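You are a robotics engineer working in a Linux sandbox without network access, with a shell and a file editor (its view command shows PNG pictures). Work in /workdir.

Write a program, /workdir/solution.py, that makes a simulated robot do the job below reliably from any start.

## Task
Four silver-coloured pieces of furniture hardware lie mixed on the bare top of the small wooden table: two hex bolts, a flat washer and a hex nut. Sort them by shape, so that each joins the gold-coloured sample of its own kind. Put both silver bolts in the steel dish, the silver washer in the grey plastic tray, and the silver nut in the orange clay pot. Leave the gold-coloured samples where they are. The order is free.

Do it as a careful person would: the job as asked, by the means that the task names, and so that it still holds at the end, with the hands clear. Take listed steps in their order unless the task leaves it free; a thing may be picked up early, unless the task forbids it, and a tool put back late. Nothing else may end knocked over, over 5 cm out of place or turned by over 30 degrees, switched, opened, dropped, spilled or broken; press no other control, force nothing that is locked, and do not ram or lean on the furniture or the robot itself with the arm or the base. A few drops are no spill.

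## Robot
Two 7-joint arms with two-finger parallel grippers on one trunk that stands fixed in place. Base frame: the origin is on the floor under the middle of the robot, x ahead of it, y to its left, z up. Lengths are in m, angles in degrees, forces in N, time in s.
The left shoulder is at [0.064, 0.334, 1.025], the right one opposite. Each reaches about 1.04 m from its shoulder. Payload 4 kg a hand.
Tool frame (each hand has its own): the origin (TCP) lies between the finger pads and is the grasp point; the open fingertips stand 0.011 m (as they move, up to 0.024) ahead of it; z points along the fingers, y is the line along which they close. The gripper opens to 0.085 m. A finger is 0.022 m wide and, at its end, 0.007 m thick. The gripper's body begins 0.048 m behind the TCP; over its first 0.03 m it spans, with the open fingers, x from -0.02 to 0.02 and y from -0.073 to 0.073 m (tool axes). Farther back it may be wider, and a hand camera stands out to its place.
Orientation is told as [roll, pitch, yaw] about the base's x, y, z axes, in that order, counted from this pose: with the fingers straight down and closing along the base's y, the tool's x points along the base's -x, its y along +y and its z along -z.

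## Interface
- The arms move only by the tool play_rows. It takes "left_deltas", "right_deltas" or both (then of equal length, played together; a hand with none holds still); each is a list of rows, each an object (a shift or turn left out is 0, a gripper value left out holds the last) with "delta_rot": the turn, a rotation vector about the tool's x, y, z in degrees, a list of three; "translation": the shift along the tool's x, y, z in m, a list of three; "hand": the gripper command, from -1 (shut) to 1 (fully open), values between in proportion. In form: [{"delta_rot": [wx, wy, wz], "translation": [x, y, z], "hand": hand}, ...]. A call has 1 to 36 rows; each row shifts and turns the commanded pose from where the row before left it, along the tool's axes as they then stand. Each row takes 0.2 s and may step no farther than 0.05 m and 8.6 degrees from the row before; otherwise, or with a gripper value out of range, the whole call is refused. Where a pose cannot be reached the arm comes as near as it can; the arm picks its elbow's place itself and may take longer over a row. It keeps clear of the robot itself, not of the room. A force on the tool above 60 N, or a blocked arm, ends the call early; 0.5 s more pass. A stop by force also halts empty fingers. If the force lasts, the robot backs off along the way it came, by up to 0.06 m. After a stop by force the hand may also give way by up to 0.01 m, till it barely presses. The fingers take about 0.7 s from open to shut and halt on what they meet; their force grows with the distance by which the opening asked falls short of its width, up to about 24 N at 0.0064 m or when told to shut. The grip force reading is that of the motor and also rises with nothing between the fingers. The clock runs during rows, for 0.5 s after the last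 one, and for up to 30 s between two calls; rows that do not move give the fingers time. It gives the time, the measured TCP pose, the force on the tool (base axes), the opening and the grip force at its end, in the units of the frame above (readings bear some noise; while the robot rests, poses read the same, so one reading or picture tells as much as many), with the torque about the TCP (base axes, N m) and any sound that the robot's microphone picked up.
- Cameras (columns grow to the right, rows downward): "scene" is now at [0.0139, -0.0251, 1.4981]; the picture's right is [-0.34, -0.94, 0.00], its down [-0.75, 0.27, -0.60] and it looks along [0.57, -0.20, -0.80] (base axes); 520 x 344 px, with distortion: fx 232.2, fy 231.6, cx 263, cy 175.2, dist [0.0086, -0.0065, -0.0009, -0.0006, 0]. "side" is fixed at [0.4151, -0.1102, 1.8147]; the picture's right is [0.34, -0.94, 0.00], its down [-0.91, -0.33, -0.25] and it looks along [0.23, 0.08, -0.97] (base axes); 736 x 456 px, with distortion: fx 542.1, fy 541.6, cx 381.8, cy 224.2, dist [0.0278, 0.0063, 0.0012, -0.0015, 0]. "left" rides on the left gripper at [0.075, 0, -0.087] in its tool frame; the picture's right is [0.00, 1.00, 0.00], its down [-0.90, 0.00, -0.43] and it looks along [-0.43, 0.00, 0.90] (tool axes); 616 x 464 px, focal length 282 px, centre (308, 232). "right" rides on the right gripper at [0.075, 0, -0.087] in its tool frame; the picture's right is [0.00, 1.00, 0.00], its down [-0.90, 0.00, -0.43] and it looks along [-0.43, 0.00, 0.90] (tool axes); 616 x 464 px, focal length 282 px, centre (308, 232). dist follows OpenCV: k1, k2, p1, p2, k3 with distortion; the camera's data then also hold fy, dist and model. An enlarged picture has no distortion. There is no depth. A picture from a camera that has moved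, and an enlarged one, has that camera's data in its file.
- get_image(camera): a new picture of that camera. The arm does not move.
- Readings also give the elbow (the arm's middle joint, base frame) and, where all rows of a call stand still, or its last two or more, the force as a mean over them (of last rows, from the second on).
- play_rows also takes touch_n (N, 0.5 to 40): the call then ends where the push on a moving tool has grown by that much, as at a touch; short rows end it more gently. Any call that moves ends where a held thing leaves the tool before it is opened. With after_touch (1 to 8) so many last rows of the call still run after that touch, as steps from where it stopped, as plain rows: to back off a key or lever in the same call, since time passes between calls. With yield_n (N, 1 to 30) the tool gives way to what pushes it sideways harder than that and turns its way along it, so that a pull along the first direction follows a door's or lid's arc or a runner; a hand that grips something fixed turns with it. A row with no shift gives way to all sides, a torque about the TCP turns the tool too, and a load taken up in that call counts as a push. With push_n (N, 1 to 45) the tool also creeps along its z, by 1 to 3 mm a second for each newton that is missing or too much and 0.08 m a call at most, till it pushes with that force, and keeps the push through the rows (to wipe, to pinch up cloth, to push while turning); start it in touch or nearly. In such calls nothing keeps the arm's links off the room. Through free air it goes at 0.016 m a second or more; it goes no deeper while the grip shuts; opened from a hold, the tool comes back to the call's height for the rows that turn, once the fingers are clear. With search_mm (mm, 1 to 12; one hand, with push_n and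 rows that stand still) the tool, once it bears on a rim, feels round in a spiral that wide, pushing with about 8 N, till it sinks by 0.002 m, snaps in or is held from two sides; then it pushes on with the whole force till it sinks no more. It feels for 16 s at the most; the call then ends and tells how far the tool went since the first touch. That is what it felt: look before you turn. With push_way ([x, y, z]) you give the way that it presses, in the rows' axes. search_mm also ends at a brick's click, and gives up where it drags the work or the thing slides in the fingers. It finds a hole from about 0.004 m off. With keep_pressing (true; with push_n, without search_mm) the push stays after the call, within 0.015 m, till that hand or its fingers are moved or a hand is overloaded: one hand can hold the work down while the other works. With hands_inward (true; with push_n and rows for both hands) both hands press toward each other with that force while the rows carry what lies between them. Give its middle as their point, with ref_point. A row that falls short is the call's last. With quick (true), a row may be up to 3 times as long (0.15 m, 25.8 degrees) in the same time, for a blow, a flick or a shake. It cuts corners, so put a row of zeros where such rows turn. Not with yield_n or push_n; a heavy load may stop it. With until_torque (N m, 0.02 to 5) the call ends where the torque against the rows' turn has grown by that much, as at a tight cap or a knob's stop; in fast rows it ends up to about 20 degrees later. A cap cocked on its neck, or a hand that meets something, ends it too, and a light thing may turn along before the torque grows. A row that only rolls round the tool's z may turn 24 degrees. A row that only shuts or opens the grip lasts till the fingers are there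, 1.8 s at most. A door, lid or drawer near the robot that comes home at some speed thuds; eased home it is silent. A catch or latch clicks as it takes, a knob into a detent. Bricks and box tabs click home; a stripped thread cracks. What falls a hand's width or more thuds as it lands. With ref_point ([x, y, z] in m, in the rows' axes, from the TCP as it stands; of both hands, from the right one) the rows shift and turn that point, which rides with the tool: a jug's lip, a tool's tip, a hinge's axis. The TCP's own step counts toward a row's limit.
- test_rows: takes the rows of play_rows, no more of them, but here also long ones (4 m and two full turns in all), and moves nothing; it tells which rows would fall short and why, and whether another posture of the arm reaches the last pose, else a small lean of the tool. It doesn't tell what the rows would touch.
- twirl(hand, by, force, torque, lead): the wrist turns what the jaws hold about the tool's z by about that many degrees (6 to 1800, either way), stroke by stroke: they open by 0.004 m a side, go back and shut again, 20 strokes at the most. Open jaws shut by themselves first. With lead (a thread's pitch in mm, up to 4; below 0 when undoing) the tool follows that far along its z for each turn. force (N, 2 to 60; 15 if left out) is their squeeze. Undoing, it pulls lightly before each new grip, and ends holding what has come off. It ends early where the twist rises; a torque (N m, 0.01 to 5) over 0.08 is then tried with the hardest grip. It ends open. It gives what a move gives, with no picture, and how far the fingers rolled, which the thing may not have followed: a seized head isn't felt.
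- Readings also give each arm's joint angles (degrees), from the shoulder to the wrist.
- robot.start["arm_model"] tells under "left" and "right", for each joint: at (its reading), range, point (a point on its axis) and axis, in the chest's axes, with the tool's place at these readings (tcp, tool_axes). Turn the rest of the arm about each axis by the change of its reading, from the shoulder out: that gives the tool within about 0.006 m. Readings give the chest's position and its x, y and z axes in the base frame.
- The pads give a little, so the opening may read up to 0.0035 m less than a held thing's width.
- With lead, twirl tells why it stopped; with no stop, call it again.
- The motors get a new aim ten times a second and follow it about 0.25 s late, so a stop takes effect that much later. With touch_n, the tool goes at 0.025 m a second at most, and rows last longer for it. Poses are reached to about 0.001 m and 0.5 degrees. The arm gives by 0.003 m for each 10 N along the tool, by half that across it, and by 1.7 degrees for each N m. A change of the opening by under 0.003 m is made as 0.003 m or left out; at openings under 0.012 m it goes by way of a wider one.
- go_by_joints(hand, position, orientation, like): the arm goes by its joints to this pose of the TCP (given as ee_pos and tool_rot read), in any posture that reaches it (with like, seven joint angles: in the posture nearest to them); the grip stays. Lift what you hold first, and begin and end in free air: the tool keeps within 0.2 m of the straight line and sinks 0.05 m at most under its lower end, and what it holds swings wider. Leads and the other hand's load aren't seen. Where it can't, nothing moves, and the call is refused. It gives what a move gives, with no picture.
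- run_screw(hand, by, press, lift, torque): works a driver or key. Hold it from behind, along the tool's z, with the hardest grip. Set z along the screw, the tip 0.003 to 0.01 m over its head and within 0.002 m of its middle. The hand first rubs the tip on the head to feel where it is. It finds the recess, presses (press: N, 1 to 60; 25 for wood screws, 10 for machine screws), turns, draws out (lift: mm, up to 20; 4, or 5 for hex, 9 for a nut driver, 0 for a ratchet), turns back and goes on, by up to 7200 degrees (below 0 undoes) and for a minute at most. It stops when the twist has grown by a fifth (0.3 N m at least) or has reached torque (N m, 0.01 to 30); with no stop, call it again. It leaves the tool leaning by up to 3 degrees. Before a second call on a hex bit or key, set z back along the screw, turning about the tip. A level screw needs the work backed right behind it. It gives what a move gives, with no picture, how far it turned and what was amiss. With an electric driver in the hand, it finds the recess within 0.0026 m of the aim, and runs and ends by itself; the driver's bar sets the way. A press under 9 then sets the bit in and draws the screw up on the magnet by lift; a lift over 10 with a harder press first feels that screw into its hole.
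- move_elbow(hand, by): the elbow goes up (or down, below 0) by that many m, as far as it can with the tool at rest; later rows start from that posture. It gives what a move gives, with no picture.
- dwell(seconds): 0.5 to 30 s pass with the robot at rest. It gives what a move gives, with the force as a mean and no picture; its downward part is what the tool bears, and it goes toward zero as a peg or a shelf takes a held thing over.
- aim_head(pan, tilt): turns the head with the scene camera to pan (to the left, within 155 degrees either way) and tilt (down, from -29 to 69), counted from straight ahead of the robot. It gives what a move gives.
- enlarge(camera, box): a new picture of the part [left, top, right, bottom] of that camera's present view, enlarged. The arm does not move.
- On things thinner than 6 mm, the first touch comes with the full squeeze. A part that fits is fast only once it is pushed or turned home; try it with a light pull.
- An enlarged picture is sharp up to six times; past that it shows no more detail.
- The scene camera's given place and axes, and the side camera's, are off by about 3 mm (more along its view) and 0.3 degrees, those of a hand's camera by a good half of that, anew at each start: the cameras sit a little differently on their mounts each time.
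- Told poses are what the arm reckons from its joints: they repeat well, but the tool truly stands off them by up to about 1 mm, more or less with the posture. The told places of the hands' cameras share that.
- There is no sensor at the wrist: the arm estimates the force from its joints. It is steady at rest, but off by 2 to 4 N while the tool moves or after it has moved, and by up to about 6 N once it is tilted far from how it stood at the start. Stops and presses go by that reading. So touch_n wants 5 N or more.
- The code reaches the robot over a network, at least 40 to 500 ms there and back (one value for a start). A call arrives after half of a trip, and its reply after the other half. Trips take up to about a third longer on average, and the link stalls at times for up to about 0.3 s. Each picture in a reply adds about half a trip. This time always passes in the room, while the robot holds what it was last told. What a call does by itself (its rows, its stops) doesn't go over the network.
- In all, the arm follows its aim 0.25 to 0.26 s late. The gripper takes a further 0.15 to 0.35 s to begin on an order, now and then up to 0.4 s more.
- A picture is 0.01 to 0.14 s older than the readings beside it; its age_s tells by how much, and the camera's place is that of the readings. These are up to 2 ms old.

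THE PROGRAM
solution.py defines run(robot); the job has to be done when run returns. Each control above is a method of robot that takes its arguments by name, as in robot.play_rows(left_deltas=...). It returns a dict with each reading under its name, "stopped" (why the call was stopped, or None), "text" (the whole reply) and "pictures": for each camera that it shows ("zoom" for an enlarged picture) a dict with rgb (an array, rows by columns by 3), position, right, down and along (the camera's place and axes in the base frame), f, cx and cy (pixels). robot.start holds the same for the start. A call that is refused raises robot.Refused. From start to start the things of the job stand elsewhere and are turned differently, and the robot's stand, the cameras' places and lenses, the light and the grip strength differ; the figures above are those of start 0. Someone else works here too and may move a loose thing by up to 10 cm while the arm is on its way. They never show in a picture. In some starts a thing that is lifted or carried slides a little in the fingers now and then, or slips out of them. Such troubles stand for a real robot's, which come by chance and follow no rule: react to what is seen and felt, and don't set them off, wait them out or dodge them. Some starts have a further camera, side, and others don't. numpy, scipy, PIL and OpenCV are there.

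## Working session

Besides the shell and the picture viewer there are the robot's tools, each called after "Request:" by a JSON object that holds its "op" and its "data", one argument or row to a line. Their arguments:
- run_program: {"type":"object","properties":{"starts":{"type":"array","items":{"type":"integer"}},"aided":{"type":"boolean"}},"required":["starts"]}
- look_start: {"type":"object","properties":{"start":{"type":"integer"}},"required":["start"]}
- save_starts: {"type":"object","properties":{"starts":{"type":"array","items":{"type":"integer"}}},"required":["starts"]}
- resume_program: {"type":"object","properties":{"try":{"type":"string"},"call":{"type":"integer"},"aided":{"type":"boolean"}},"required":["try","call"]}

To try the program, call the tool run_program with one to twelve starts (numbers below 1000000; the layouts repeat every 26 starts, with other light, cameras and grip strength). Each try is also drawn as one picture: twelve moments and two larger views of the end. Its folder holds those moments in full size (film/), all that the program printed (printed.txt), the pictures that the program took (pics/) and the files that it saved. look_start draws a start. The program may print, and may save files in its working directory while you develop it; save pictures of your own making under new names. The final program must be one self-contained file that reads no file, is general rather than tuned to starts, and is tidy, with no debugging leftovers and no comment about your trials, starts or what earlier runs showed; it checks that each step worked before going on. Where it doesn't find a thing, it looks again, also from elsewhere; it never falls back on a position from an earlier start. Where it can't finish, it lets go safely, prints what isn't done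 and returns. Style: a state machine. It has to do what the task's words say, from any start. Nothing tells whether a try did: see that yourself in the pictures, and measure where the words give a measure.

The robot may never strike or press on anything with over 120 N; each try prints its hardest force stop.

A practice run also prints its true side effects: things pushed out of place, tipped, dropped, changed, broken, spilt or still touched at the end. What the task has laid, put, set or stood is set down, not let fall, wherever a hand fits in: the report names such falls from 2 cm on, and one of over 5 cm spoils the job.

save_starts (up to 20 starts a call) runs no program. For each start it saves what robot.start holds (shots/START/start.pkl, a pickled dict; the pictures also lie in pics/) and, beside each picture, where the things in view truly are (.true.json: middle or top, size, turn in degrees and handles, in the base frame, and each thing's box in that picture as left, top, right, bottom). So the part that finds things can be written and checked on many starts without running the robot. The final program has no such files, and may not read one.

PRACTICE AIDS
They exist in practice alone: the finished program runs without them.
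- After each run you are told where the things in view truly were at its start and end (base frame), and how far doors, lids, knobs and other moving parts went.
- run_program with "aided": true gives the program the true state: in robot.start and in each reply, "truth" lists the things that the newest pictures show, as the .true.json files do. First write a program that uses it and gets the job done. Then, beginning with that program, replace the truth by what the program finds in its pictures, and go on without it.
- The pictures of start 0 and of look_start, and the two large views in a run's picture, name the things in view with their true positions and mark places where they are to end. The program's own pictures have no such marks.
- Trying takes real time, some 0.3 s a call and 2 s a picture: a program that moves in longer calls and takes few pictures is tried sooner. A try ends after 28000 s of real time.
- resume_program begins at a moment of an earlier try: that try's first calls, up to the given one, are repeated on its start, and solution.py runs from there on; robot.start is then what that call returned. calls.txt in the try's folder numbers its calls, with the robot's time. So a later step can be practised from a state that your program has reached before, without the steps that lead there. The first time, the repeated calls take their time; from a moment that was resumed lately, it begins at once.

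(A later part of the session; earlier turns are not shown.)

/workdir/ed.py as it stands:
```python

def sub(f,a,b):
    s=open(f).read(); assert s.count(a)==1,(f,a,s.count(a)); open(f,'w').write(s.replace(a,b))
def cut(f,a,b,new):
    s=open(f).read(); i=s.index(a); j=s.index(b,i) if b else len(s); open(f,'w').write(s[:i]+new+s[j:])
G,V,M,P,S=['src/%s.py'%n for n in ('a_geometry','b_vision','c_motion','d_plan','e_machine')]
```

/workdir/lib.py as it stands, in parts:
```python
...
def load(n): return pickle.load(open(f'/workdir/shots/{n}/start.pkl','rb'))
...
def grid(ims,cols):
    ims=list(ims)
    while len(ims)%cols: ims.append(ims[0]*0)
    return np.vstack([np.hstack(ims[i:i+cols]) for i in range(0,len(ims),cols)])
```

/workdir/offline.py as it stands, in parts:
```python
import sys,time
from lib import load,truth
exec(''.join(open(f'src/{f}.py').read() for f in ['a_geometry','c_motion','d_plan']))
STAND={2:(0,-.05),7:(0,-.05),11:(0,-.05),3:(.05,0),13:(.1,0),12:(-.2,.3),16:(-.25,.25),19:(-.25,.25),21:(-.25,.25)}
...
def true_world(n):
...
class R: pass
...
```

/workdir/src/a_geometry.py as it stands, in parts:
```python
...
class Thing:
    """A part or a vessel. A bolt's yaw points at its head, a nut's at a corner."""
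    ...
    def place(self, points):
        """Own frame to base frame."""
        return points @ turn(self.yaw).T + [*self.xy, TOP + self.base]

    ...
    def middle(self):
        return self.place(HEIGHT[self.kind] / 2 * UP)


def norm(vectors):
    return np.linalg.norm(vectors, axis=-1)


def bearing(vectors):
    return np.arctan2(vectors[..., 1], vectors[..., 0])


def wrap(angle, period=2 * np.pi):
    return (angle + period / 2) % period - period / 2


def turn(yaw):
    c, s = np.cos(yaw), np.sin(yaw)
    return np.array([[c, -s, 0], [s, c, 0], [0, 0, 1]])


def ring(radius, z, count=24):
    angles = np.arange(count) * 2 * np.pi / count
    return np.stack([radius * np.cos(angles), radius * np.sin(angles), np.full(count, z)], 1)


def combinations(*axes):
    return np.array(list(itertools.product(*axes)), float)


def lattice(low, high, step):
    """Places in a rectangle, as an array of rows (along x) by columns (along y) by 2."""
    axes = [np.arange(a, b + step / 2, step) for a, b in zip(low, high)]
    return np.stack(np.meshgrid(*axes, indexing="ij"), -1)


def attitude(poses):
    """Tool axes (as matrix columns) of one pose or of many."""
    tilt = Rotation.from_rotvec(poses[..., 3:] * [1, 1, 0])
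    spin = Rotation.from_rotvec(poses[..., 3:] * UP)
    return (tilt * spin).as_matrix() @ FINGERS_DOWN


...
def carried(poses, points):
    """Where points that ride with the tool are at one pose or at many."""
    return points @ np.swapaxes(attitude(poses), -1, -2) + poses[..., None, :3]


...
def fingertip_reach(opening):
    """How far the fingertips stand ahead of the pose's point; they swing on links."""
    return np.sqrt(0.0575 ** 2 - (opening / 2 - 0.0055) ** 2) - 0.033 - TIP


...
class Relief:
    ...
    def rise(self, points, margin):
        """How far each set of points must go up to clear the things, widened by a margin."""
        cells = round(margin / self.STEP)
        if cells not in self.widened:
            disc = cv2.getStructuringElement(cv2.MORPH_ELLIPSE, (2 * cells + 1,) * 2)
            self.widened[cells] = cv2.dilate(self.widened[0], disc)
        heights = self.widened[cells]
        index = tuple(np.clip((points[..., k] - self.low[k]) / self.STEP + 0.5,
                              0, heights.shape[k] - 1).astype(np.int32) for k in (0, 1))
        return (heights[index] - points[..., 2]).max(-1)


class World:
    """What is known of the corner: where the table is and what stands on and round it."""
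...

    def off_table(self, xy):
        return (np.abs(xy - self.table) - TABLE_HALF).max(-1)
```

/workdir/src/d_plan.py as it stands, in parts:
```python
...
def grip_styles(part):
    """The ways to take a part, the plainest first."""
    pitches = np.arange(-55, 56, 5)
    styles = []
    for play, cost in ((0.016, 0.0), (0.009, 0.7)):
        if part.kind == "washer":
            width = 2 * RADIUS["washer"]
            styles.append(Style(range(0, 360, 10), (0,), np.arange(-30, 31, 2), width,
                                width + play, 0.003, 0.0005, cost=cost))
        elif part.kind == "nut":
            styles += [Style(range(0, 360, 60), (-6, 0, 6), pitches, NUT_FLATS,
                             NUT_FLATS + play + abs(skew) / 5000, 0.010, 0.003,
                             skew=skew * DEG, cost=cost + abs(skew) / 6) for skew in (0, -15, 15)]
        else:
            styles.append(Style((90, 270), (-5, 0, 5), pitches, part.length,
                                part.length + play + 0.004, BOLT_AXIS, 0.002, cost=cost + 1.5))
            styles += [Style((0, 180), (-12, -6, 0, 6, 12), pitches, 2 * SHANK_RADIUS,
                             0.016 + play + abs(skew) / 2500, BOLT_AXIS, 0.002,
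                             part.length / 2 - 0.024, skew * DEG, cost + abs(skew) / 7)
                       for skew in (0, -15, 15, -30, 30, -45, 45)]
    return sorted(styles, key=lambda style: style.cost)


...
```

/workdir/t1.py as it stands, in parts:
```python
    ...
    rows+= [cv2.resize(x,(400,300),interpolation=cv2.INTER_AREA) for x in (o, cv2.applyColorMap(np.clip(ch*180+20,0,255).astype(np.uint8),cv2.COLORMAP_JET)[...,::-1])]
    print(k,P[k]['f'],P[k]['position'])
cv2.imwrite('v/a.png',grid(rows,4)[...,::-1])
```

```bash
cd /workdir && export OMP_NUM_THREADS=1 && python3 - <<'EOF'
from ed import *
sub(P,"for skew in (0, -15, 15, -30, 30, -45, 45)]","for skew in (0, -10, 10, -20, 20, -30, 30, -45, 45)]")
EOF
cat > src/b_vision.py <<'EOF'


# ----------------------------------------------------------------------------------------
# Seeing
# ----------------------------------------------------------------------------------------

# What stands out from the wood by its colour. Upright steel faces mirror the wood, so of
# the dish, the nut and the washer only the top shows.
SILHOUETTE = {
    "pot": np.vstack([ring(0.043, HEIGHT["pot"]), ring(0.042, 0.060), ring(0.028, 0)]),
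    "dish": ring(0.054, HEIGHT["dish"]),
    "tray": combinations(*np.outer(TRAY_HALF, (-1, 1)), (0, HEIGHT["tray"])),
    "washer": ring(RADIUS["washer"], HEIGHT["washer"]),
    "nut": ring(RADIUS["nut"], HEIGHT["nut"], 6),
}


class View:
    """A picture as tones: warmth (log red/blue), redness (log red/green) and log brightness.
    What lies outside it, or behind one of the `hidden` clouds of points, reads as NaN."""

    def __init__(self, picture, hidden=()):
        self.eye = np.array(picture["position"], float)
        self.axes = np.array([picture["right"], picture["down"], picture["along"]], float)
        self.focal = np.array([picture["f"], picture.get("fy", picture["f"])])
        self.centre = np.array([picture["cx"], picture["cy"]]) - 0.5
        self.distortion = picture.get("dist", np.zeros(5))
        self.size = np.array(picture["rgb"].shape[1::-1])
        smooth = cv2.GaussianBlur(np.float32(picture["rgb"]), (0, 0), 0.8)
        red, green, blue = cv2.split(np.log(smooth + 4))
        self.tones = cv2.merge([red - blue, red - green, green])
        mask = np.zeros(red.shape, np.uint8)
        for points in hidden:
            cv2.fillConvexPoly(mask, cv2.convexHull(np.int32(self.project(points))), 1)
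        self.tones[mask > 0] = np.nan
        self.wood = np.full(3, np.nan)

    def project(self, points):
        local = (points - self.eye) @ self.axes.T
        x, y = (np.clip(local[..., k] / np.maximum(local[..., 2], 1e-3), -5, 5) for k in (0, 1))
        k1, k2, p1, p2, k3 = self.distortion
        r2 = np.minimum(x * x + y * y, 3)
        gain = 1 + r2 * (k1 + r2 * (k2 + r2 * k3))
        bent = [x * gain + 2 * p1 * x * y + p2 * (r2 + 2 * x * x),
                y * gain + 2 * p2 * x * y + p1 * (r2 + 2 * y * y)]
        return np.stack(bent, -1) * self.focal + self.centre

    def cast(self, points, height):
        """Where the lines of sight through points meet a level over the table."""
        rays = points - self.eye
        drop = np.minimum(rays[..., 2:], -1e-3)
        return self.eye[:2] + rays[..., :2] * (TOP + height - self.eye[2]) / drop

    def sample(self, places, height):
        pixels = np.float32(self.project(at_height(places, height)))
        tones = cv2.remap(self.tones, pixels.reshape(-1, *pixels.shape[-2:]), None,
                          cv2.INTER_LINEAR, borderValue=(np.nan,) * 3)
        return tones.reshape(*places.shape[:-1], 3)

    def balanced(self, world):
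        """Take the colour of the bare wood in this picture as the reference."""
        places = world.places(0.005)
        tones = self.sample(places, 0)
        shown = np.isfinite(tones[..., 0])
        bare = shown & open_table(self, world, places, 0)
        if shown.any():
            self.wood = np.median(tones[bare if bare.sum() > 30 else shown], axis=0)
        return self

    def grey(self, places, height):
        """0 for wood, gold and clay, 1 for steel and grey plastic."""
        return np.clip((self.wood[0] - self.sample(places, height)[..., 0]) / 0.5, 0, 1)

    def red(self, places, height):
        """1 for clay, 0 for all else."""
        return np.clip((self.sample(places, height)[..., 1] - self.wood[1]) / 0.3, 0, 1)


def find_table(views):
    """The middle of the table top, where most edges of wood agree with it, or None."""
    step, band = 0.005, 3
    places = lattice((0.0, -1.0), (1.5, 1.0), step)
    half = np.round(TABLE_HALF / step)
    inset = half - np.abs(lattice(-half - band, half + band, 1))
    edges = [np.sign(inset[..., k]) * (inset[..., k] <= band) * (inset[..., 1 - k] > band)
             for k in (0, 1)]
    scores = np.zeros((2, *places.shape[:2]))
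    for view in views:
        warmth = view.sample(places, 0)[..., 0]
        shown = np.float32(np.isfinite(warmth))
        for score, edge in zip(scores, edges):
            means, shares = [], []
            for side in (edge > 0, edge < 0):
                side = np.float32(side / side.sum())
                shares.append(cv2.filter2D(shown, -1, side))
                means.append(cv2.filter2D(np.nan_to_num(warmth), -1, side) / (shares[-1] + 0.01))
            score += (means[0] - means[1]) * np.minimum(*shares) / len(views)
    best = np.unravel_index(np.argmax(scores.sum(0)), places.shape[:2])
    return places[best] if min(score[best] for score in scores) > 0.05 else None


def outline(view, points, height, count=60):
    """Places round the silhouette of a cloud of points, cast on a level, and their normals."""
    corners = cv2.convexHull(np.float32(view.cast(points, height)))[:, 0]
    sides = np.roll(corners, -1, 0) - corners
    way = np.cumsum([0, *norm(sides)])
    marks = (np.arange(count) + 0.5) * way[-1] / count
    index = np.searchsorted(way, marks) - 1
    along = sides[index] / norm(sides[index])[:, None]
    return corners[index] + along * (marks - way[index])[:, None], along[:, ::-1] * [1, -1]


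def open_table(view, world, places, height, margin=0.004):
    """Which places are seen against the table top, and not before or behind a vessel."""
    free = world.off_table(view.cast(at_height(places, height), 0)) < -margin
    for vessel in world.vessels.values():
        rim, normals = outline(view, vessel.place(SILHOUETTE[vessel.kind]), height, 30)
        near = ((places > rim.min(0) - 0.02) & (places < rim.max(0) + 0.02)).all(-1)
        free[near] &= (places[near] @ normals.T - (rim * normals).sum(1)).max(-1) > margin
    return free


def fit(view, thing, span, swing=0.0):
    """Shift and turn a thing until its outline lies on the picture's edges.
    Gives None if too little of the outline is in view or has an edge under it."""
    colour = view.red if thing.kind == "pot" else view.grey
    height = thing.base + HEIGHT[thing.kind]
    depths = np.linspace(-2.25, 2.25, 10)
    weights = -depths * np.exp(-depths ** 2 / 2)
    weights /= weights.clip(0).sum()
    while span > 0.0004:
        shifts = lattice((-span, -span), (span, span), span / 3).reshape(-1, 2)
        blur = max(span / 3, 0.0012)
        trials = []
        for yaw in thing.yaw + np.unique(np.linspace(-swing, swing, 7)):
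            turned = replace(thing, yaw=yaw)
            rim, normals = outline(view, turned.place(SILHOUETTE[thing.kind]), height)
            probes = rim[:, None] + normals[:, None] * depths[:, None] * blur
            edges = (colour(probes + shifts[:, None, None], height) @ weights).clip(0)
            scores = np.nan_to_num(edges, nan=0.3).mean(1)
            best = np.argmax(scores)
            trials.append((scores[best], replace(turned, xy=thing.xy + shifts[best]), edges[best]))
        _, thing, edges = max(trials, key=lambda trial: trial[0])
        span, swing = span / 2, swing / 2
    shown = np.isfinite(edges)
    return thing if shown.mean() > 0.35 and (edges[shown] > 0.25).mean() > 0.6 else None


def blobs(mask, places, least_area, unseen=None):
    """The places of each patch of a mask, largest first, but for those that reach the unseen."""
    cell = np.prod(places[1, 1] - places[0, 0])
    count, labels, stats, _ = cv2.connectedComponentsWithStats(np.uint8(mask))
    cut = set() if unseen is None else set(labels[cv2.dilate(np.uint8(unseen), disc(2)) > 0])
    found = [places[labels == i] for i in range(1, count)
             if stats[i, cv2.CC_STAT_AREA] * cell > least_area and i not in cut]
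    return sorted(found, key=len, reverse=True)


def long_axis(blob):
    return bearing(np.linalg.eigh(np.cov(blob.T))[1][:, 1])


def extent(blob):
    """Length and breadth of a patch."""
    return np.ptp(blob @ turn(long_axis(blob))[:2, :2], axis=0)


def find_vessels(view, world):
    places = world.places(0.003)
    found = []
    for kind, least, most in (("pot", 0.05, 0.2), ("dish", 0.08, 0.13), ("tray", 0.15, 0.26)):
        colour = view.red if kind == "pot" else view.grey
        mask = np.uint8(colour(places, HEIGHT[kind]) > 0.5)
        contours, _ = cv2.findContours(mask, cv2.RETR_LIST, cv2.CHAIN_APPROX_SIMPLE)
        for contour in contours:
            if cv2.contourArea(contour) < 300:
                cv2.fillPoly(mask, [contour], 1)
        for blob in blobs(cv2.morphologyEx(mask, cv2.MORPH_OPEN, disc(6)), places, 0.002):
            if not least < extent(blob)[0] < most:
                continue
            guess = Thing(kind, blob.mean(0), long_axis(blob) if kind == "tray" else 0.0)
            vessel = fit(view, guess, 0.03, 12 * DEG if kind == "tray" else 0.0)
            if vessel:
                found.append(vessel)
                break
    return found


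def bolt_from(blob, base=0.0):
    """A bolt along a patch: the wider end is the head, and the shank gives the axis."""
    bolt = Thing("bolt", blob.mean(0), long_axis(blob), base=base)
    for _ in range(3):
        along, across = bolt.local(blob).T
        tail, head = along < along.min() + 0.011, along > along.max() - 0.011
        if np.std(across[tail]) > np.std(across[head]):
            bolt.yaw, head = bolt.yaw + np.pi, tail
        if (~head).sum() > 20:
            bolt.xy = blob[~head].mean(0)
            bolt.yaw += wrap(long_axis(blob[~head]) - bolt.yaw, np.pi)
    along = bolt.local(blob)[:, 0]
    bolt.xy = bolt.place(np.array([(along.min() + along.max()) / 2, 0, 0]))[:2]
    bolt.length = np.clip(np.ptp(along), 0.04, 0.053)
    return bolt


def part_from(view, blob):
    """Tell a grey patch's kind by its size and shape, and find how the part lies."""
    length, breadth = extent(blob)
    if 0.034 < length < 0.066 and breadth < 0.028:
        return bolt_from(blob)
    if 0.034 < length < 0.05:
        return fit(view, Thing("washer", blob.mean(0)), 0.008)
    if 0.018 < length <= 0.034:
        return fit(view, Thing("nut", blob.mean(0)), 0.004, 30 * DEG)
    return None


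def find_parts(view, world):
    """The silver parts that lie on the bare table in a view."""
    height = 0.010
    places = world.places(0.001)
    grey = view.grey(places, height)
    unseen = np.isnan(grey) | ~steeply_seen(view, places)
    mask = cv2.morphologyEx(np.uint8(grey > 0.5), cv2.MORPH_CLOSE, disc(1))
    mask &= open_table(view, world, places, height)
    parts = [part_from(view, blob) for blob in blobs(mask, places, 150e-6, unseen)]
    return [part for part in parts if part]


def steeply_seen(view, places):
    return norm(places - view.eye[:2]) < 1.5 * (view.eye[2] - TOP)


def in_plain_sight(view, world, part):
    """Whether a view would show the whole of a part."""
    around = part.xy + ring(RADIUS[part.kind] + 0.004, 0)[:, :2]
    return (np.isfinite(view.grey(around, 0.01)) & steeply_seen(view, around)
            & open_table(view, world, around, 0.01)).all()
EOF
python3 - <<'EOF'
from ed import *
sub(G,"def attitude(poses):",'''def at_height(places, height):
    """Points so high over places on the table."""
    return np.concatenate([places, np.full_like(places[..., :1], TOP + height)], -1)


def disc(radius):
    return cv2.getStructuringElement(cv2.MORPH_ELLIPSE, (2 * radius + 1,) * 2)


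def attitude(poses):''')
sub(G,"""            disc = cv2.getStructuringElement(cv2.MORPH_ELLIPSE, (2 * cells + 1,) * 2)
            self.widened[cells] = cv2.dilate(self.widened[0], disc)""","""            self.widened[cells] = cv2.dilate(self.widened[0], disc(cells))""")
sub(G,"    def off_table(self, xy):","""    def places(self, step):
        return lattice(self.table - TABLE_HALF, self.table + TABLE_HALF, step)

    def off_table(self, xy):""")
sub('offline.py',"['a_geometry','c_motion','d_plan']","['a_geometry','b_vision','c_motion','d_plan']")
EOF
cat > tv.py <<'EOF'
from offline import *
def hand_clouds(pose,opening):
    face=opening/2-.002; tip=fingertip_reach(opening)+.002
    f=np.vstack([combinations((-.013,.013),(face,face+.017),(tip,)),combinations((-.02,.02),(face-.005,face+.036),(tip-.05,)),combinations((-.02,.02),(0,.075),(-.1,))])
    palm=combinations((-.03,.03),(-.045,.045),(-.1,-.07))
    return [carried(pose,c) for c in (f,f*[1,-1,1],palm)]
if __name__=='__main__':
  for n in range(40):
    r=R(); r.start=s=load(n); W=true_world(n)
    views={c:View(p,hand_clouds(Arm(r,c).pose,.085) if c in('left','right') else ()) for c,p in s['pictures'].items()}
    t0=time.time()
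    t=find_table([v for c,v in views.items() if c!='side']); t1=time.time()
    print(n,None if t is None else np.round((t-W.table)*1000),'%.2f'%(t1-t0),end=' ')
    for c in ('right','side'):
        w=World(W.table); v=views[c].balanced(w)
        w.vessels={x.kind:x for x in find_vessels(v,w)}
        print('|',' '.join('%s%.0f'%(k[0].upper(),norm(x.xy-W.vessels[k].xy)*1000) for k,x in w.vessels.items()),end=' ')
        for p in find_parts(v,w):
            q=min(W.parts,key=lambda q:norm(q.xy-p.xy))
            print('%s%s%.0f'%(p.kind[0],'' if p.kind==q.kind else '!!',norm(q.xy-p.xy)*1000)+('' if p.kind=='washer' else '/%.0f'%(wrap(p.yaw-q.yaw,np.pi/3 if p.kind=='nut' else 2*np.pi)/DEG)),end=' ')
    print('%.2f'%(time.time()-t1))
EOF
python3 offline.py 19; python3 tv.py
```

```text
19 bolt #0 rel 20 [-12.  45.] op33 c10.8 | #0 fall 6 [18. -6.] tilt 46 t 0.8 0.3
19 nut #0 rel 0 [-6. 20.] op40 c1.6 | #0 fall 27 [0. 0.] tilt 15 t 1.6 0.2
0 None 0.13 |  w1 b1/3 n0/-1 b1/-0 | P6 T6 w5 n6/-0 b7/2 b6/-3 0.56
1 None 0.12 |  w4 b3/1 | P2 T0 w1 b2/1 n2/-1 b1/3 0.36
2 None 0.12 |  w2 b2/2 | P2 T4 w2 b195/134 n2/1 b1/1 b2/1 0.42
3 [-25.  15.] 0.12 |  b6/3 n5/1 | P4 T3 w3 b2/0 n3/-1 b3/-1 0.40
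4 [-20.   0.] 0.12 | T3 w0 b4/-1 n1/1 b1/-3 | P1 T2 w2 b4/-1 0.61
5 None 0.12 |  w3 b6/3 n4/-1 | P5 T3 w4 n4/0 b4/3 b5/-1 0.53
6 [-15.   5.] 0.12 |  w1 b1/0 n1/2 | P5 T4 w3 n3/-0 b4/6 b2/1 0.52
7 [-20.  10.] 0.12 |  w4 b5/2 n5/1 | P4 T2 w4 n4/0 b4/-2 b4/2 0.47
8 None 0.12 | T1 n3/1 b3/1 | P5 T6 w5 n5/-1 b6/1 b6/1 0.51
9 [-15.   0.] 0.12 | T2 w2 n1/-2 b3/-0 | P6 T5 w5 n6/4 b4/5 b5/-2 0.55
10 None 0.12 |  b1/-0 | P3 T4 w1 n2/2 b1/1 b2/0 0.47
11 [-20.  10.] 0.12 |  b2/5 b1/-2 n1/1 | P1 T1 w2 b1/1 n1/-1 b2/4 0.42
12 [-10.   0.] 0.12 |  w5 b8/9 b5/0 n7/-5 | P6 T7 n6/-2 b7/-1 b7/2 0.44
13 [-475. -920.] 0.12 |  b3/1 | P1 T1 w1 n3/-3 b1/-0 b1/3 0.43
14 None 0.12 |  w1 n1/0 b6/177 | P1 T1 w1 n1/1 b2/6 b6/-6 0.52
15 [-15.  10.] 0.12 |  w2 n3/-0 b4/3 | P3 T2 w2 n2/1 b2/-1 b1/2 0.61
16 [-10.   0.] 0.12 | D5 T1 w1 b0/-2 | P3 T2 w1 n1/-2 b2/-1 0.52
17 None 0.12 |  w2 b3/1 | P7 T7 w7 b239/-114 n7/-3 b5/3 b8/0 0.50
18 None 0.12 |  w3 b2/0 b4/8 n2/1 | P3 T4 w3 n3/1 b1/4 b1/1 0.44
19 [-90.   0.] 0.13 | D4 T0 w0 n0/1 b2/162 b1/174 | P3 T1 w1 n1/1 b2/-0 b2/4 0.63
20 None 0.13 | T6 w5 b2/1 n4/-2 b6/-2 | P2 T3 w3 n3/-4 b3/-0 b4/1 0.57
21 [-5.  0.] 0.13 | P4 T2 w4 b6/-2 b6/9 n3/0 | P6 T7 n5/0 b163/155 b5/1 b5/0 0.64
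22 [-235.   -5.] 0.12 |  w5 b1/-1 b4/4 n3/2 | P3 w4 b2/-0 n2/-2 0.62
23 None 0.13 |  w6 b4/3 b4/5 | P3 w3 n3/4 b2/-1 b4/-1 0.37
24 None 0.13 |  b2/-5 b3/-2 n3/-2 | P6 T5 w6 n6/7 b5/-0 b6/3 0.55
25 [-195.    5.] 0.12 |  w3 b3/-2 n5/0 | P4 T2 w3 n4/2 b4/-1 b3/-0 0.51
26 [-15.   0.] 0.11 |  w2 n2/1 b3/2 | P1 T3 w2 b2/-2 b2/3 0.42
27 [-15.   0.] 0.11 |  w3 b1/1 | P3 T5 w4 b5/-0 b3/2 n3/0 0.45
28 None 0.11 |  w1 b1/0 b4/-7 | P2 T4 w2 n3/1 b4/0 b52/-19 b1/0 0.37
29 [-15.   5.] 0.12 |  b4/4 n4/3 | P3 T2 n1/5 b1/7 b1/-1 0.42
30 [-15.   0.] 0.12 | T3 w0 b4/-3 b2/-3 n0/-0 | P3 T5 w4 b6/-1 b4/4 0.49
31 None 0.12 |  w0 b4/3 n2/-1 | P3 T3 w2 b167/-80 n2/-1 b3/-2 0.56
32 None 0.12 |  w2 b5/3 n2/-0 | P6 T5 w5 n4/1 b4/2 b5/2 0.41
33 [-15.  10.] 0.13 |  w3 b2/2 n3/0 | P3 T3 w3 n2/0 b1/4 b3/-6 0.56
34 [-25.  10.] 0.12 | T4 w4 b6/3 b2/0 n2/-1 | P5 T2 w4 b4/3 b4/8 n3/-6 0.53
35 [-215.    0.] 0.12 | T5 w3 b3/6 n2/-2 b2/1 | P1 T2 w2 n3/-1 b1/-2 b1/5 0.53
36 [-100.    5.] 0.12 |  w2 b3/-1 | P1 T1 w2 n3/2 b1/-2 b4/-1 0.39
37 [-15.   5.] 0.12 |  b5/5 b1/-2 n2/-0 | P2 T2 w2 n2/-0 b2/-1 b3/2 0.42
38 [-10.   5.] 0.12 | P2 w2 b1/9 b2/-0 n1/2 | P5 T5 w6 n6/-2 b6/-4 b3/1 b221/-167 0.45
39 None 0.12 |  b2/2 n1/-2 | P3 T2 w2 n2/-0 b2/2 b4/-0 0.45
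```

```bash
cd /workdir && export OMP_NUM_THREADS=1 && cat > dbg.py <<'EOF'
from tv import *
n=0
r=R(); r.start=s=load(n); W=true_world(n)
views={c:View(p,hand_clouds(Arm(r,c).pose,.085) if c in('left','right') else ()) for c,p in s['pictures'].items()}
pl=lattice((0.0, -1.0), (1.5, 1.0), .005)
def col(x): 
    o=cv2.applyColorMap(np.clip(np.nan_to_num(x)*200,0,255).astype(np.uint8),cv2.COLORMAP_JET); o[np.isnan(x)]=0; return o[::-1,::-1]
ims=[col(v.sample(pl,0)[...,0]) for v in views.values()]
w=World(W.table)
ims+=[cv2.resize(col(v.balanced(w).grey(w.places(.003),.031)),ims[0].shape[1::-1]) for v in views.values()]
cv2.imwrite('v/a.png',grid(ims,4)); print(cv2.__version__)
EOF
python3 dbg.py
```

```text
Traceback (most recent call last):
  File "/workdir/dbg.py", line 11, in <module>
    cv2.imwrite('v/a.png',grid(ims,4)); print(cv2.__version__)
                          ^^^^
NameError: name 'grid' is not defined. Did you mean: 'Grip'?
```

View /workdir/v/a.png

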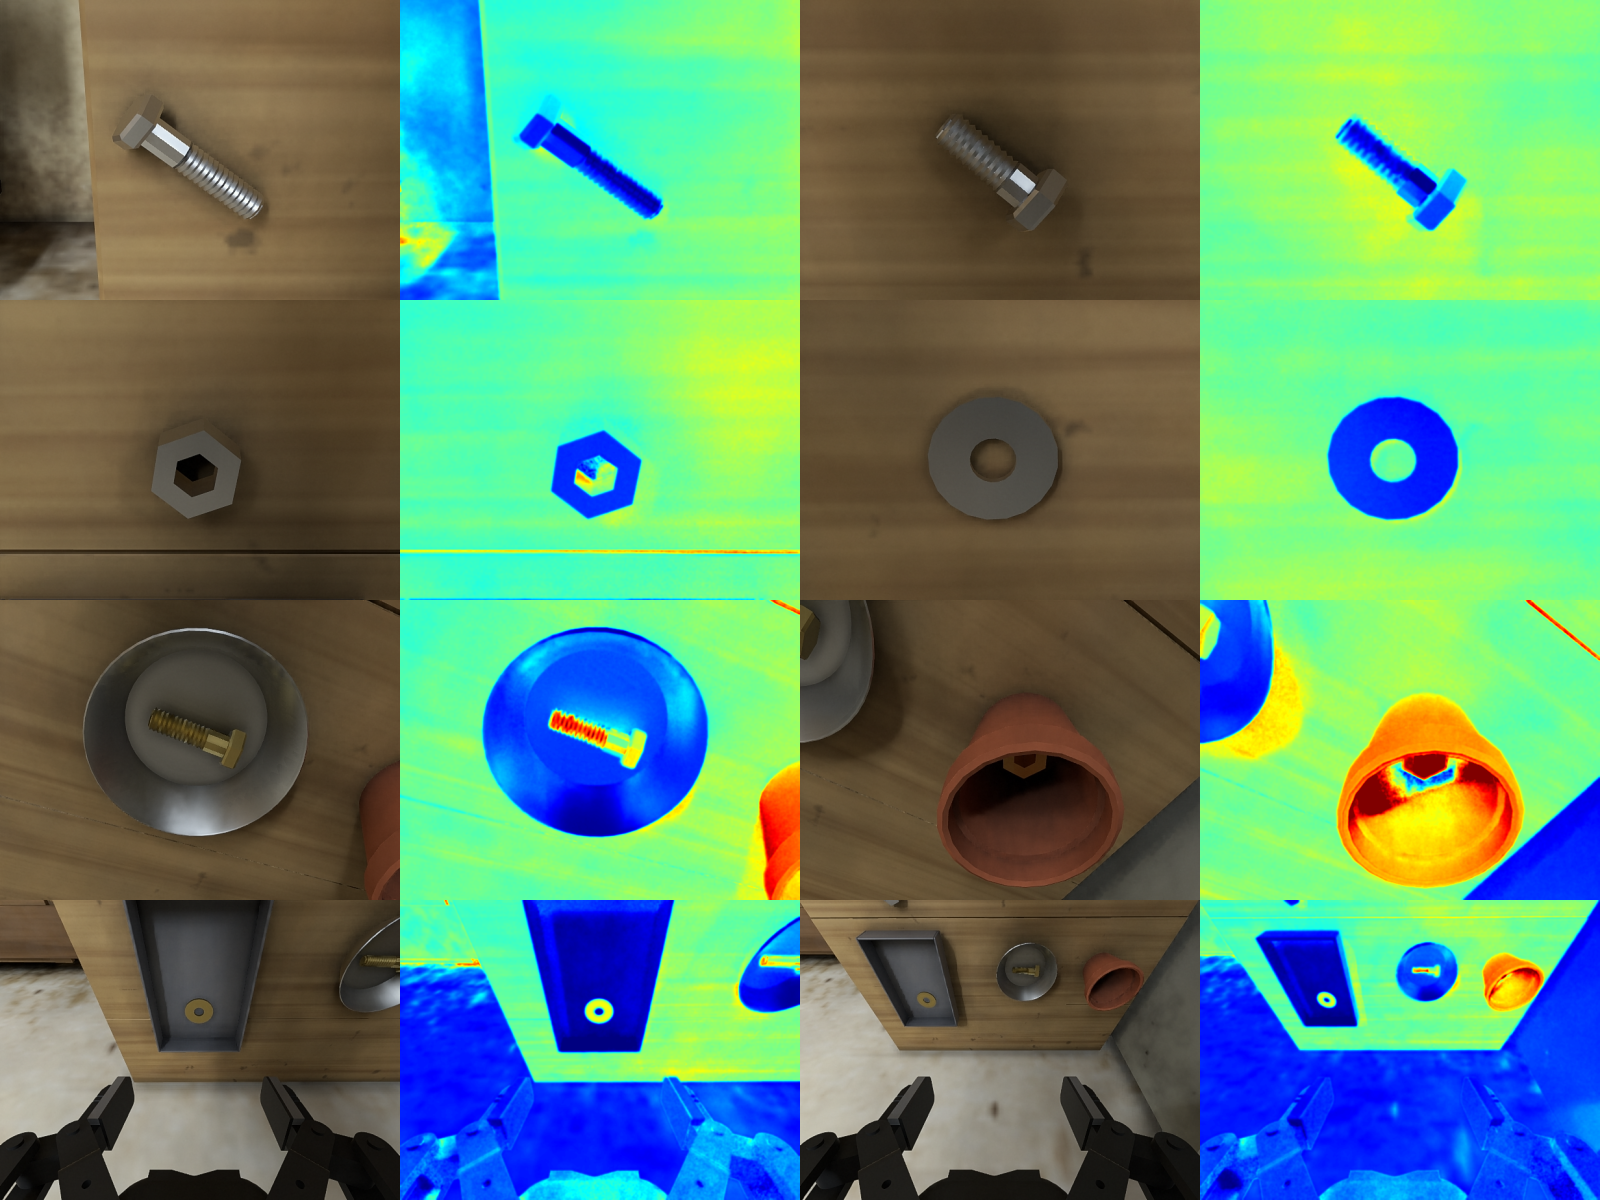

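```bash
cd /workdir && export OMP_NUM_THREADS=1 && sed -i 's/from lib import load,truth/from lib import load,truth,grid/' offline.py && python3 dbg.py
```

```text
4.12.0
```

View /workdir/v/a.png

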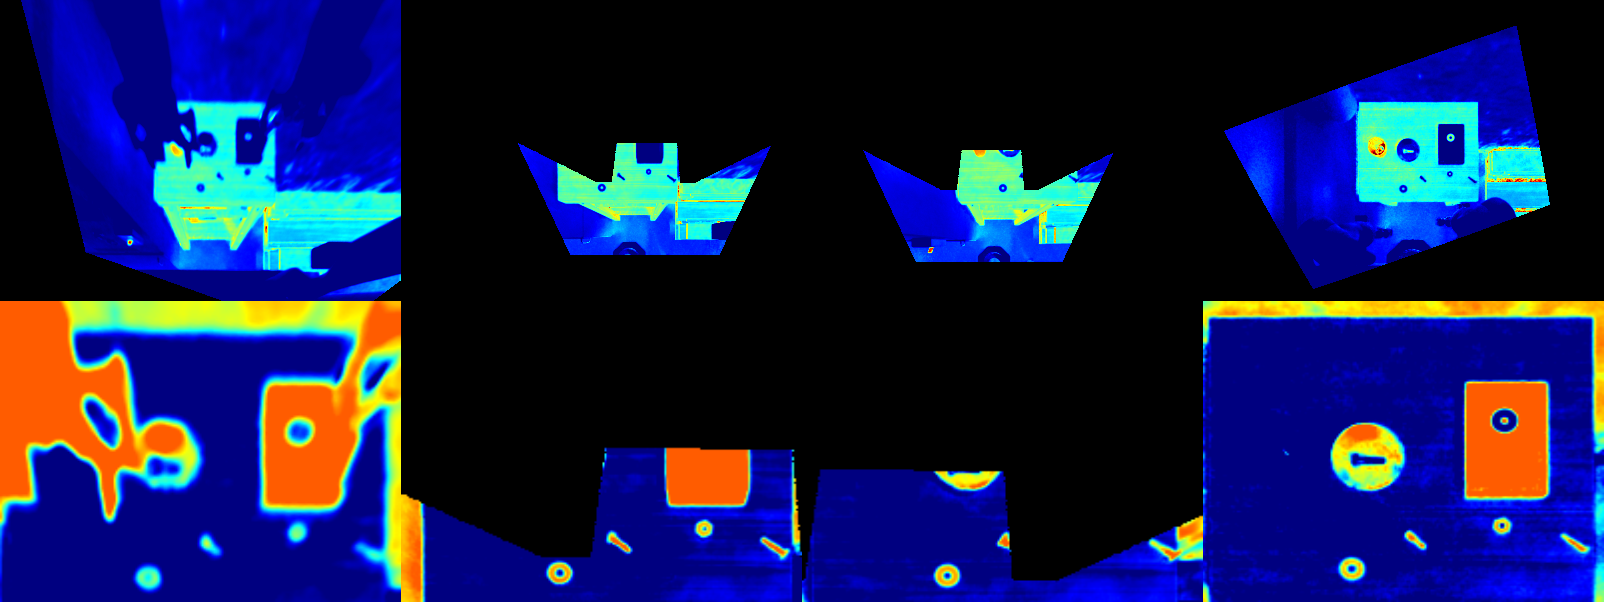

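```bash
cd /workdir && export OMP_NUM_THREADS=1 && python3 - <<'EOF'
from ed import *
sub(V,"def find_table(views):",'''def hand_clouds(pose, opening):
    """The palm, the fingers and their links, as clouds that hide things from the camera."""
    face, tip = opening / 2, fingertip_reach(opening)
    finger = np.vstack([combinations((-0.013, 0.013), (face - 0.002, face + 0.009), [tip + 0.002]),
                        combinations((-0.013, 0.013), (face - 0.002, face + 0.014),
                                     (tip - 0.007, tip - 0.04))])
    links = np.vstack([combinations((-0.015, 0.015), (face, face + 0.031), [tip - 0.04]),
                       combinations((-0.021, 0.021), (face - 0.001, face + 0.01), [tip - 0.04]),
                       combinations((-0.021, 0.021), (0.005, 0.075), [-0.11])])
    palm = combinations((-0.026, 0.026), (-0.04, 0.04), (-0.12, -0.09))
    clouds = [palm, finger, links, finger * [1, -1, 1], links * [1, -1, 1]]
    return [carried(pose, cloud) for cloud in clouds]


def find_table(views):''')
cut('tv.py','def hand_clouds',"if __name__","")
EOF
cat > dbg.py <<'EOF'
from tv import *
import pickle
P=pickle.load(open('runs/004_start0/pics.pkl','rb'))
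r=R(); r.start=s=load(0); W=true_world(0); arm=Arm(r,'right')
ims=[]
for k,op in (('h0.085',.085),('h0.05',.05),('h0.024',.024),('h0.0',0)):
    p=dict(s['pictures']['right']); p['rgb']=P[k]['rgb']
    v=View(p,hand_clouds(arm.pose,op)); im=np.clip(p['rgb']*1.8,0,255).astype(np.uint8); im[np.isnan(v.tones[...,0]),2]=150; ims.append(cv2.resize(im,None,fx=.6,fy=.6))
cv2.imwrite('v/a.png',grid(ims,4)[...,::-1])
w=World(W.table); v=View(s['pictures']['side']).balanced(w)
print(fit(v,Thing('dish',W.vessels['dish'].xy+.004),.03), find_vessels(v,w))
EOF
python3 dbg.py
```

```text
None [Thing(kind='pot', xy=array([0.74259647, 0.11360175]), yaw=np.float64(0.0), length=0.051, base=0.0, contents=[]), Thing(kind='tray', xy=array([ 0.77271875, -0.23559375]), yaw=np.float64(0.0021816615649929106), length=0.051, base=0.0, contents=[])]
```

View /workdir/v/a.png

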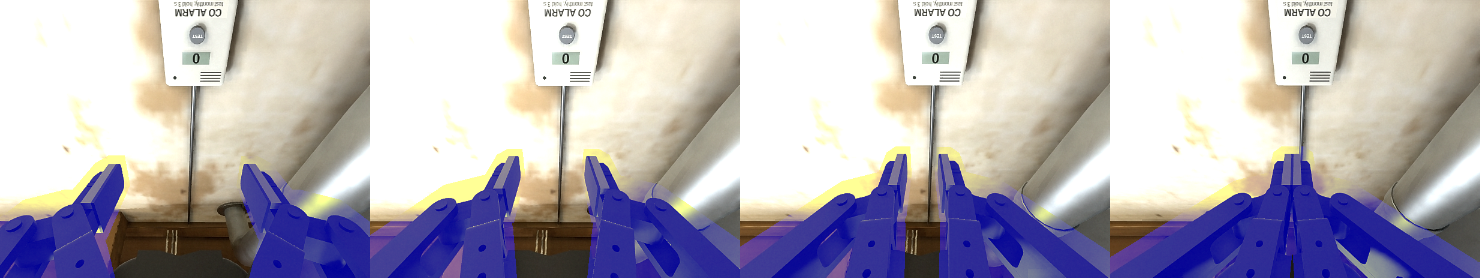

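```bash
cd /workdir && export OMP_NUM_THREADS=1 && python3 - <<'EOF'
from ed import *
sub(V,"palm = combinations((-0.026, 0.026)","palm = combinations((-0.042, 0.042)")
sub(V,"blur = max(span / 3, 0.0012)","blur = max(span / 3, 0.0012, 1.5 * pixel)")
sub(V,"    depths = np.linspace(-2.25","    pixel = norm(thing.middle() - view.eye) / view.focal[0]\n    depths = np.linspace(-2.25")
EOF
python3 tv.py
```

```text
0 None 0.12 | T2 w0 b1/3 n0/1 b1/-0 | P6 D7 T6 w5 n6/-3 b7/2 b6/-3 0.49
1 None 0.10 | T4 w4 b3/1 b3/1 | P1 T0 w1 b2/1 n1/-5 b1/3 0.41
2 None 0.10 | D2 T3 w2 n2/3 b2/2 | P2 D3 T5 w2 b195/134 n2/3 b1/1 b2/1 0.47
3 [-25.   0.] 0.10 | D6 T5 w5 b6/3 n4/1 | P4 D4 T2 w3 b2/0 n3/-0 b3/-1 0.48
4 [-20.   0.] 0.10 | T1 w0 n1/2 b1/-3 | P1 T3 w2 n3/2 b4/-1 n!!7/-7 0.50
5 [-15.   5.] 0.10 | D9 T2 w3 b6/3 n4/1 | P5 D3 T3 w4 n4/0 b4/3 b5/-1 0.49
6 [-5.  5.] 0.11 | T1 w1 b1/0 n1/4 | P4 D6 T3 w3 n3/-0 b4/6 b2/1 0.47
7 [-20.   5.] 0.11 | D8 T5 w4 b5/2 n5/3 | P4 D5 T2 w4 n4/3 b4/-2 b4/2 0.50
8 [-10.   0.] 0.11 | T2 b2/4 n2/-1 b3/1 | P5 T6 w5 n5/1 b6/1 b6/1 0.44
9 [-15.   0.] 0.10 | P4 T1 w2 n1/0 b3/-0 | P6 D7 T5 w5 n6/4 b4/5 b5/-2 0.48
10 [0. 5.] 0.10 | T1 n2/-1 b1/-0 | P3 D1 T4 w1 n3/2 b1/1 b2/0 0.45
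11 [-15.   5.] 0.10 | T3 b3/6 b1/-3 n1/2 | P1 D1 T1 w1 b1/1 n1/4 b2/4 0.45
12 [-5.  0.] 0.10 | P7 T3 w5 b8/8 b5/0 n7/-3 | P6 D5 T7 w6 n6/0 b7/-1 b7/2 0.48
13 None 0.10 | D4 T1 b3/2 n2/1 | P1 D3 T1 w1 n3/-2 b1/-0 b1/3 0.47
14 [-10.   0.] 0.10 | T1 w2 n1/0 b6/176 | P0 D2 T0 w0 n1/-2 b2/6 b6/-6 0.45
15 None 0.10 | T3 w2 n3/-0 b4/3 | P3 T2 w2 n2/-0 b2/-1 b1/2 0.44
16 [-5.  0.] 0.10 | D3 T1 w1 b0/-2 | P1 D1 T2 w1 n2/-3 b2/-1 0.42
17 None 0.10 | D9 T3 w3 b3/1 b!!283/125 | P6 D8 T6 w7 b239/-114 n7/1 b5/3 b8/0 0.45
18 None 0.10 | T4 w3 b2/0 b4/8 n2/-0 | P3 D4 T3 w3 n3/1 b1/4 b1/1 0.47
19 [-5.  0.] 0.11 | P11 D2 T0 w0 n0/1 b2/163 b1/174 b!!69/-138 | P2 D3 T2 w1 n1/3 b2/-0 b2/4 0.54
20 None 0.11 | T5 w5 n4/-1 b2/1 b6/-2 | P2 D3 T3 w3 n3/-3 b3/-0 b4/1 0.49
21 [0. 0.] 0.11 | P4 D7 T2 w4 b6/-2 b6/9 n3/0 | P6 D6 T7 w6 n5/0 b5/1 b5/0 0.54
22 None 0.11 | D6 T3 w6 b1/-1 b4/4 n3/3 | P2 D4 T3 w4 b2/-0 n2/-0 n!!7/7 0.55
23 [-15.   5.] 0.11 | D5 T8 w6 b4/3 n6/3 b4/5 | P2 T2 w2 n3/1 b2/-1 b4/-1 0.48
24 [-5.  0.] 0.11 | T5 w5 b2/-5 b3/-3 n3/1 | P7 D5 T5 w6 n6/2 b5/-0 b6/3 0.48
25 None 0.11 | D11 T4 w3 b3/-2 n4/-2 b2/-1 | P4 D5 T2 w3 n4/-2 b4/-1 b3/-0 0.51
26 [-10.   5.] 0.11 | T2 w2 b3/2 n2/-0 | P1 D2 T3 w2 b2/-2 n2/-1 b2/3 0.49
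27 [-10.   0.] 0.11 | D6 T4 w3 b3/-1 b1/1 | P3 D5 T5 w4 b5/-0 b3/2 n3/1 0.46
28 [-10.   0.] 0.11 | T2 w1 n2/12 b1/0 b4/-7 | P2 D2 T4 w3 n3/0 b4/0 b52/-19 b1/0 0.49
29 [-15.   5.] 0.11 | D5 T5 w4 b4/4 n4/2 b!!168/-109 | P2 D5 T2 w2 n1/6 b1/7 b1/-1 0.50
30 [-15.   0.] 0.11 | T2 w0 b4/-3 b2/-3 n1/-0 | P3 T6 w4 b6/-1 b4/4 0.43
31 None 0.11 | D4 T1 w0 b4/4 n2/0 | P3 T3 w2 b167/-80 n2/-1 b3/-2 0.55
32 None 0.11 | T2 w2 b5/3 n2/2 | P5 T4 w4 n4/-0 b4/2 b5/2 0.47
33 [-10.   5.] 0.11 | D6 T3 w3 b2/2 n3/1 | P3 D3 T3 w2 n3/1 b1/4 b3/-6 0.51
34 [-10.   5.] 0.11 | P7 T4 w4 b7/3 b2/0 n2/2 | P4 D3 T2 w4 b4/3 b4/8 n4/-2 0.52
35 [-5.  0.] 0.11 | P3 T3 w2 n2/0 b4/6 b2/1 | P1 D2 T2 w2 n2/4 b1/-2 b1/5 0.50
36 [-5.  5.] 0.11 | D3 T2 w2 b3/-1 n2/-1 b!!186/-90 | P1 T2 w2 n3/-1 b1/-2 b4/-1 0.51
37 [-15.   0.] 0.11 | T4 b4/5 b1/-2 n2/-1 | P2 D2 T3 w2 n2/1 b2/-1 b3/2 0.49
38 [-5.  5.] 0.11 | P2 T2 w2 b1/9 b2/-0 n1/3 | P5 T5 w6 n6/-1 b6/-4 b3/1 b221/-167 0.50
39 None 0.11 | T1 w1 b2/2 n2/-0 | P2 D2 T1 w2 n2/-4 b2/2 b4/-0 0.49
```

```bash
cd /workdir && export OMP_NUM_THREADS=1 && python3 - <<'EOF'
from ed import *
cut(V,"def find_table(views):","def outline(",'''def find_table(views):
    """The middle of the table top, from where wood ends at its back and sides, or None.
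    The front edge is no help: the table's own frame lies behind it."""
    step, band = 0.005, 4
    places = lattice((0.0, -1.0), (1.5, 1.0), step)
    half = np.round(TABLE_HALF / step)
    cells = lattice(-half - band, half + band, 1)
    inset = half - np.abs(cells)
    back, sides = (np.sign(inset[..., k]) * (inset[..., k] <= band) * (inset[..., 1 - k] > band)
                   for k in (0, 1))
    scores = np.zeros((2, *places.shape[:2]))
    for view in views:
        warmth = view.sample(places, 0)[..., 0]
        shown = np.float32(np.isfinite(warmth))
        for score, edge in zip(scores, (back * (cells[..., 0] > 0), sides)):
            strips = [np.float32(strip / strip.sum()) for strip in (edge > 0, edge < 0)]
            shares = [cv2.filter2D(shown, -1, strip) for strip in strips]
            inner, outer = (cv2.filter2D(np.nan_to_num(warmth), -1, strip) / (share + 0.01)
                            for strip, share in zip(strips, shares))
            score += (inner - outer).clip(0) * np.minimum(*shares)
    agreement = scores.clip(0).prod(0)
    best = np.unravel_index(np.argmax(agreement), agreement.shape)
    print(np.round(scores[:,best[0],best[1]],2),end=' ')
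    return places[best] if agreement[best] > 0.15 ** 2 else None


''')
EOF
python3 tv.py | cut -d'|' -f1 | paste - - - ; sed -i '/print(np.round(scores/d' src/b_vision.py
cat > dbg.py <<'EOF'
from tv import *
def col(x): 
    o=cv2.applyColorMap(np.clip(np.nan_to_num(x)*255,0,255).astype(np.uint8),cv2.COLORMAP_JET); o[np.isnan(x)]=0; return o[::-1,::-1]
ims=[]
for n in (1,4,8,17,30,31,2,38):
    s=load(n); W=true_world(n); w=World(W.table)
    v=View(s['pictures']['side']).balanced(w); pl=w.places(.0015)
    ims+=[cv2.remap(s['pictures']['side']['rgb'],np.float32(v.project(at_height(pl,.01))),None,1)[::-1,::-1,::-1],col(v.grey(pl,.01))]
cv2.imwrite('v/a.png',grid(ims,4))
EOF
python3 dbg.py
```

```text
[0.22 0.57] 0 [-10.   5.] 0.13 	[0.19 0.58] 1 [-5.  0.] 0.12 	[0.27 0.55] 2 [-5.  0.] 0.12 
[0.3  0.45] 3 [-25.   5.] 0.12 	[0.34 0.48] 4 [-20.   0.] 0.12 	[0.23 0.62] 5 [-5.  5.] 0.12 
[0.77 0.66] 6 [-5.  5.] 0.11 	[0.29 0.6 ] 7 [-15.   5.] 0.11 	[0.49 0.61] 8 [-10.   0.] 0.11 
[0.3  0.58] 9 [-15.   0.] 0.11 	[0.82 0.54] 10 [0. 5.] 0.11 	[0.42 0.6 ] 11 [-10.  10.] 0.11 
[0.63 0.59] 12 [-5.  0.] 0.11 	[0.3  0.45] 13 [-5.  5.] 0.10 	[0.29 0.47] 14 [-5.  0.] 0.11 
[0.26 0.57] 15 [-5. 10.] 0.11 	[0.74 0.39] 16 [-5.  0.] 0.10 	[0.2  0.53] 17 [0. 5.] 0.11 
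[0.17 0.62] 18 [-10.   5.] 0.10 	[0.79 0.58] 19 [-5.  0.] 0.10 	[0.25 0.59] 20 [0. 5.] 0.10 
[0.74 0.85] 21 [0. 0.] 0.10 	[0.26 0.33] 22 [5. 5.] 0.10 	[0.27 0.6 ] 23 [-10.   5.] 0.10 
[0.48 0.74] 24 [0. 0.] 0.10 	[0.24 0.59] 25 [10.  5.] 0.10 	[0.54 0.71] 26 [-10.   0.] 0.10 
[0.42 0.61] 27 [-10.   0.] 0.10 	[0.46 0.55] 28 [-10.   0.] 0.10 	[0.31 0.61] 29 [-5.  5.] 0.10 
[0.52 0.59] 30 [-10.   0.] 0.10 	[0.41 0.68] 31 [0. 0.] 0.10 	[0.29 0.54] 32 [0. 5.] 0.10 
[0.59 0.45] 33 [-5.  5.] 0.10 	[0.51 0.67] 34 [-15.   5.] 0.10 	[0.44 0.57] 35 [-5.  0.] 0.10 
[0.89 0.57] 36 [-5.  5.] 0.10 	[0.31 0.51] 37 [-10.   0.] 0.10 	[0.61 0.68] 38 [-5.  5.] 0.10 
[0.28 0.58] 39 [-5.  5.] 0.10 		
```

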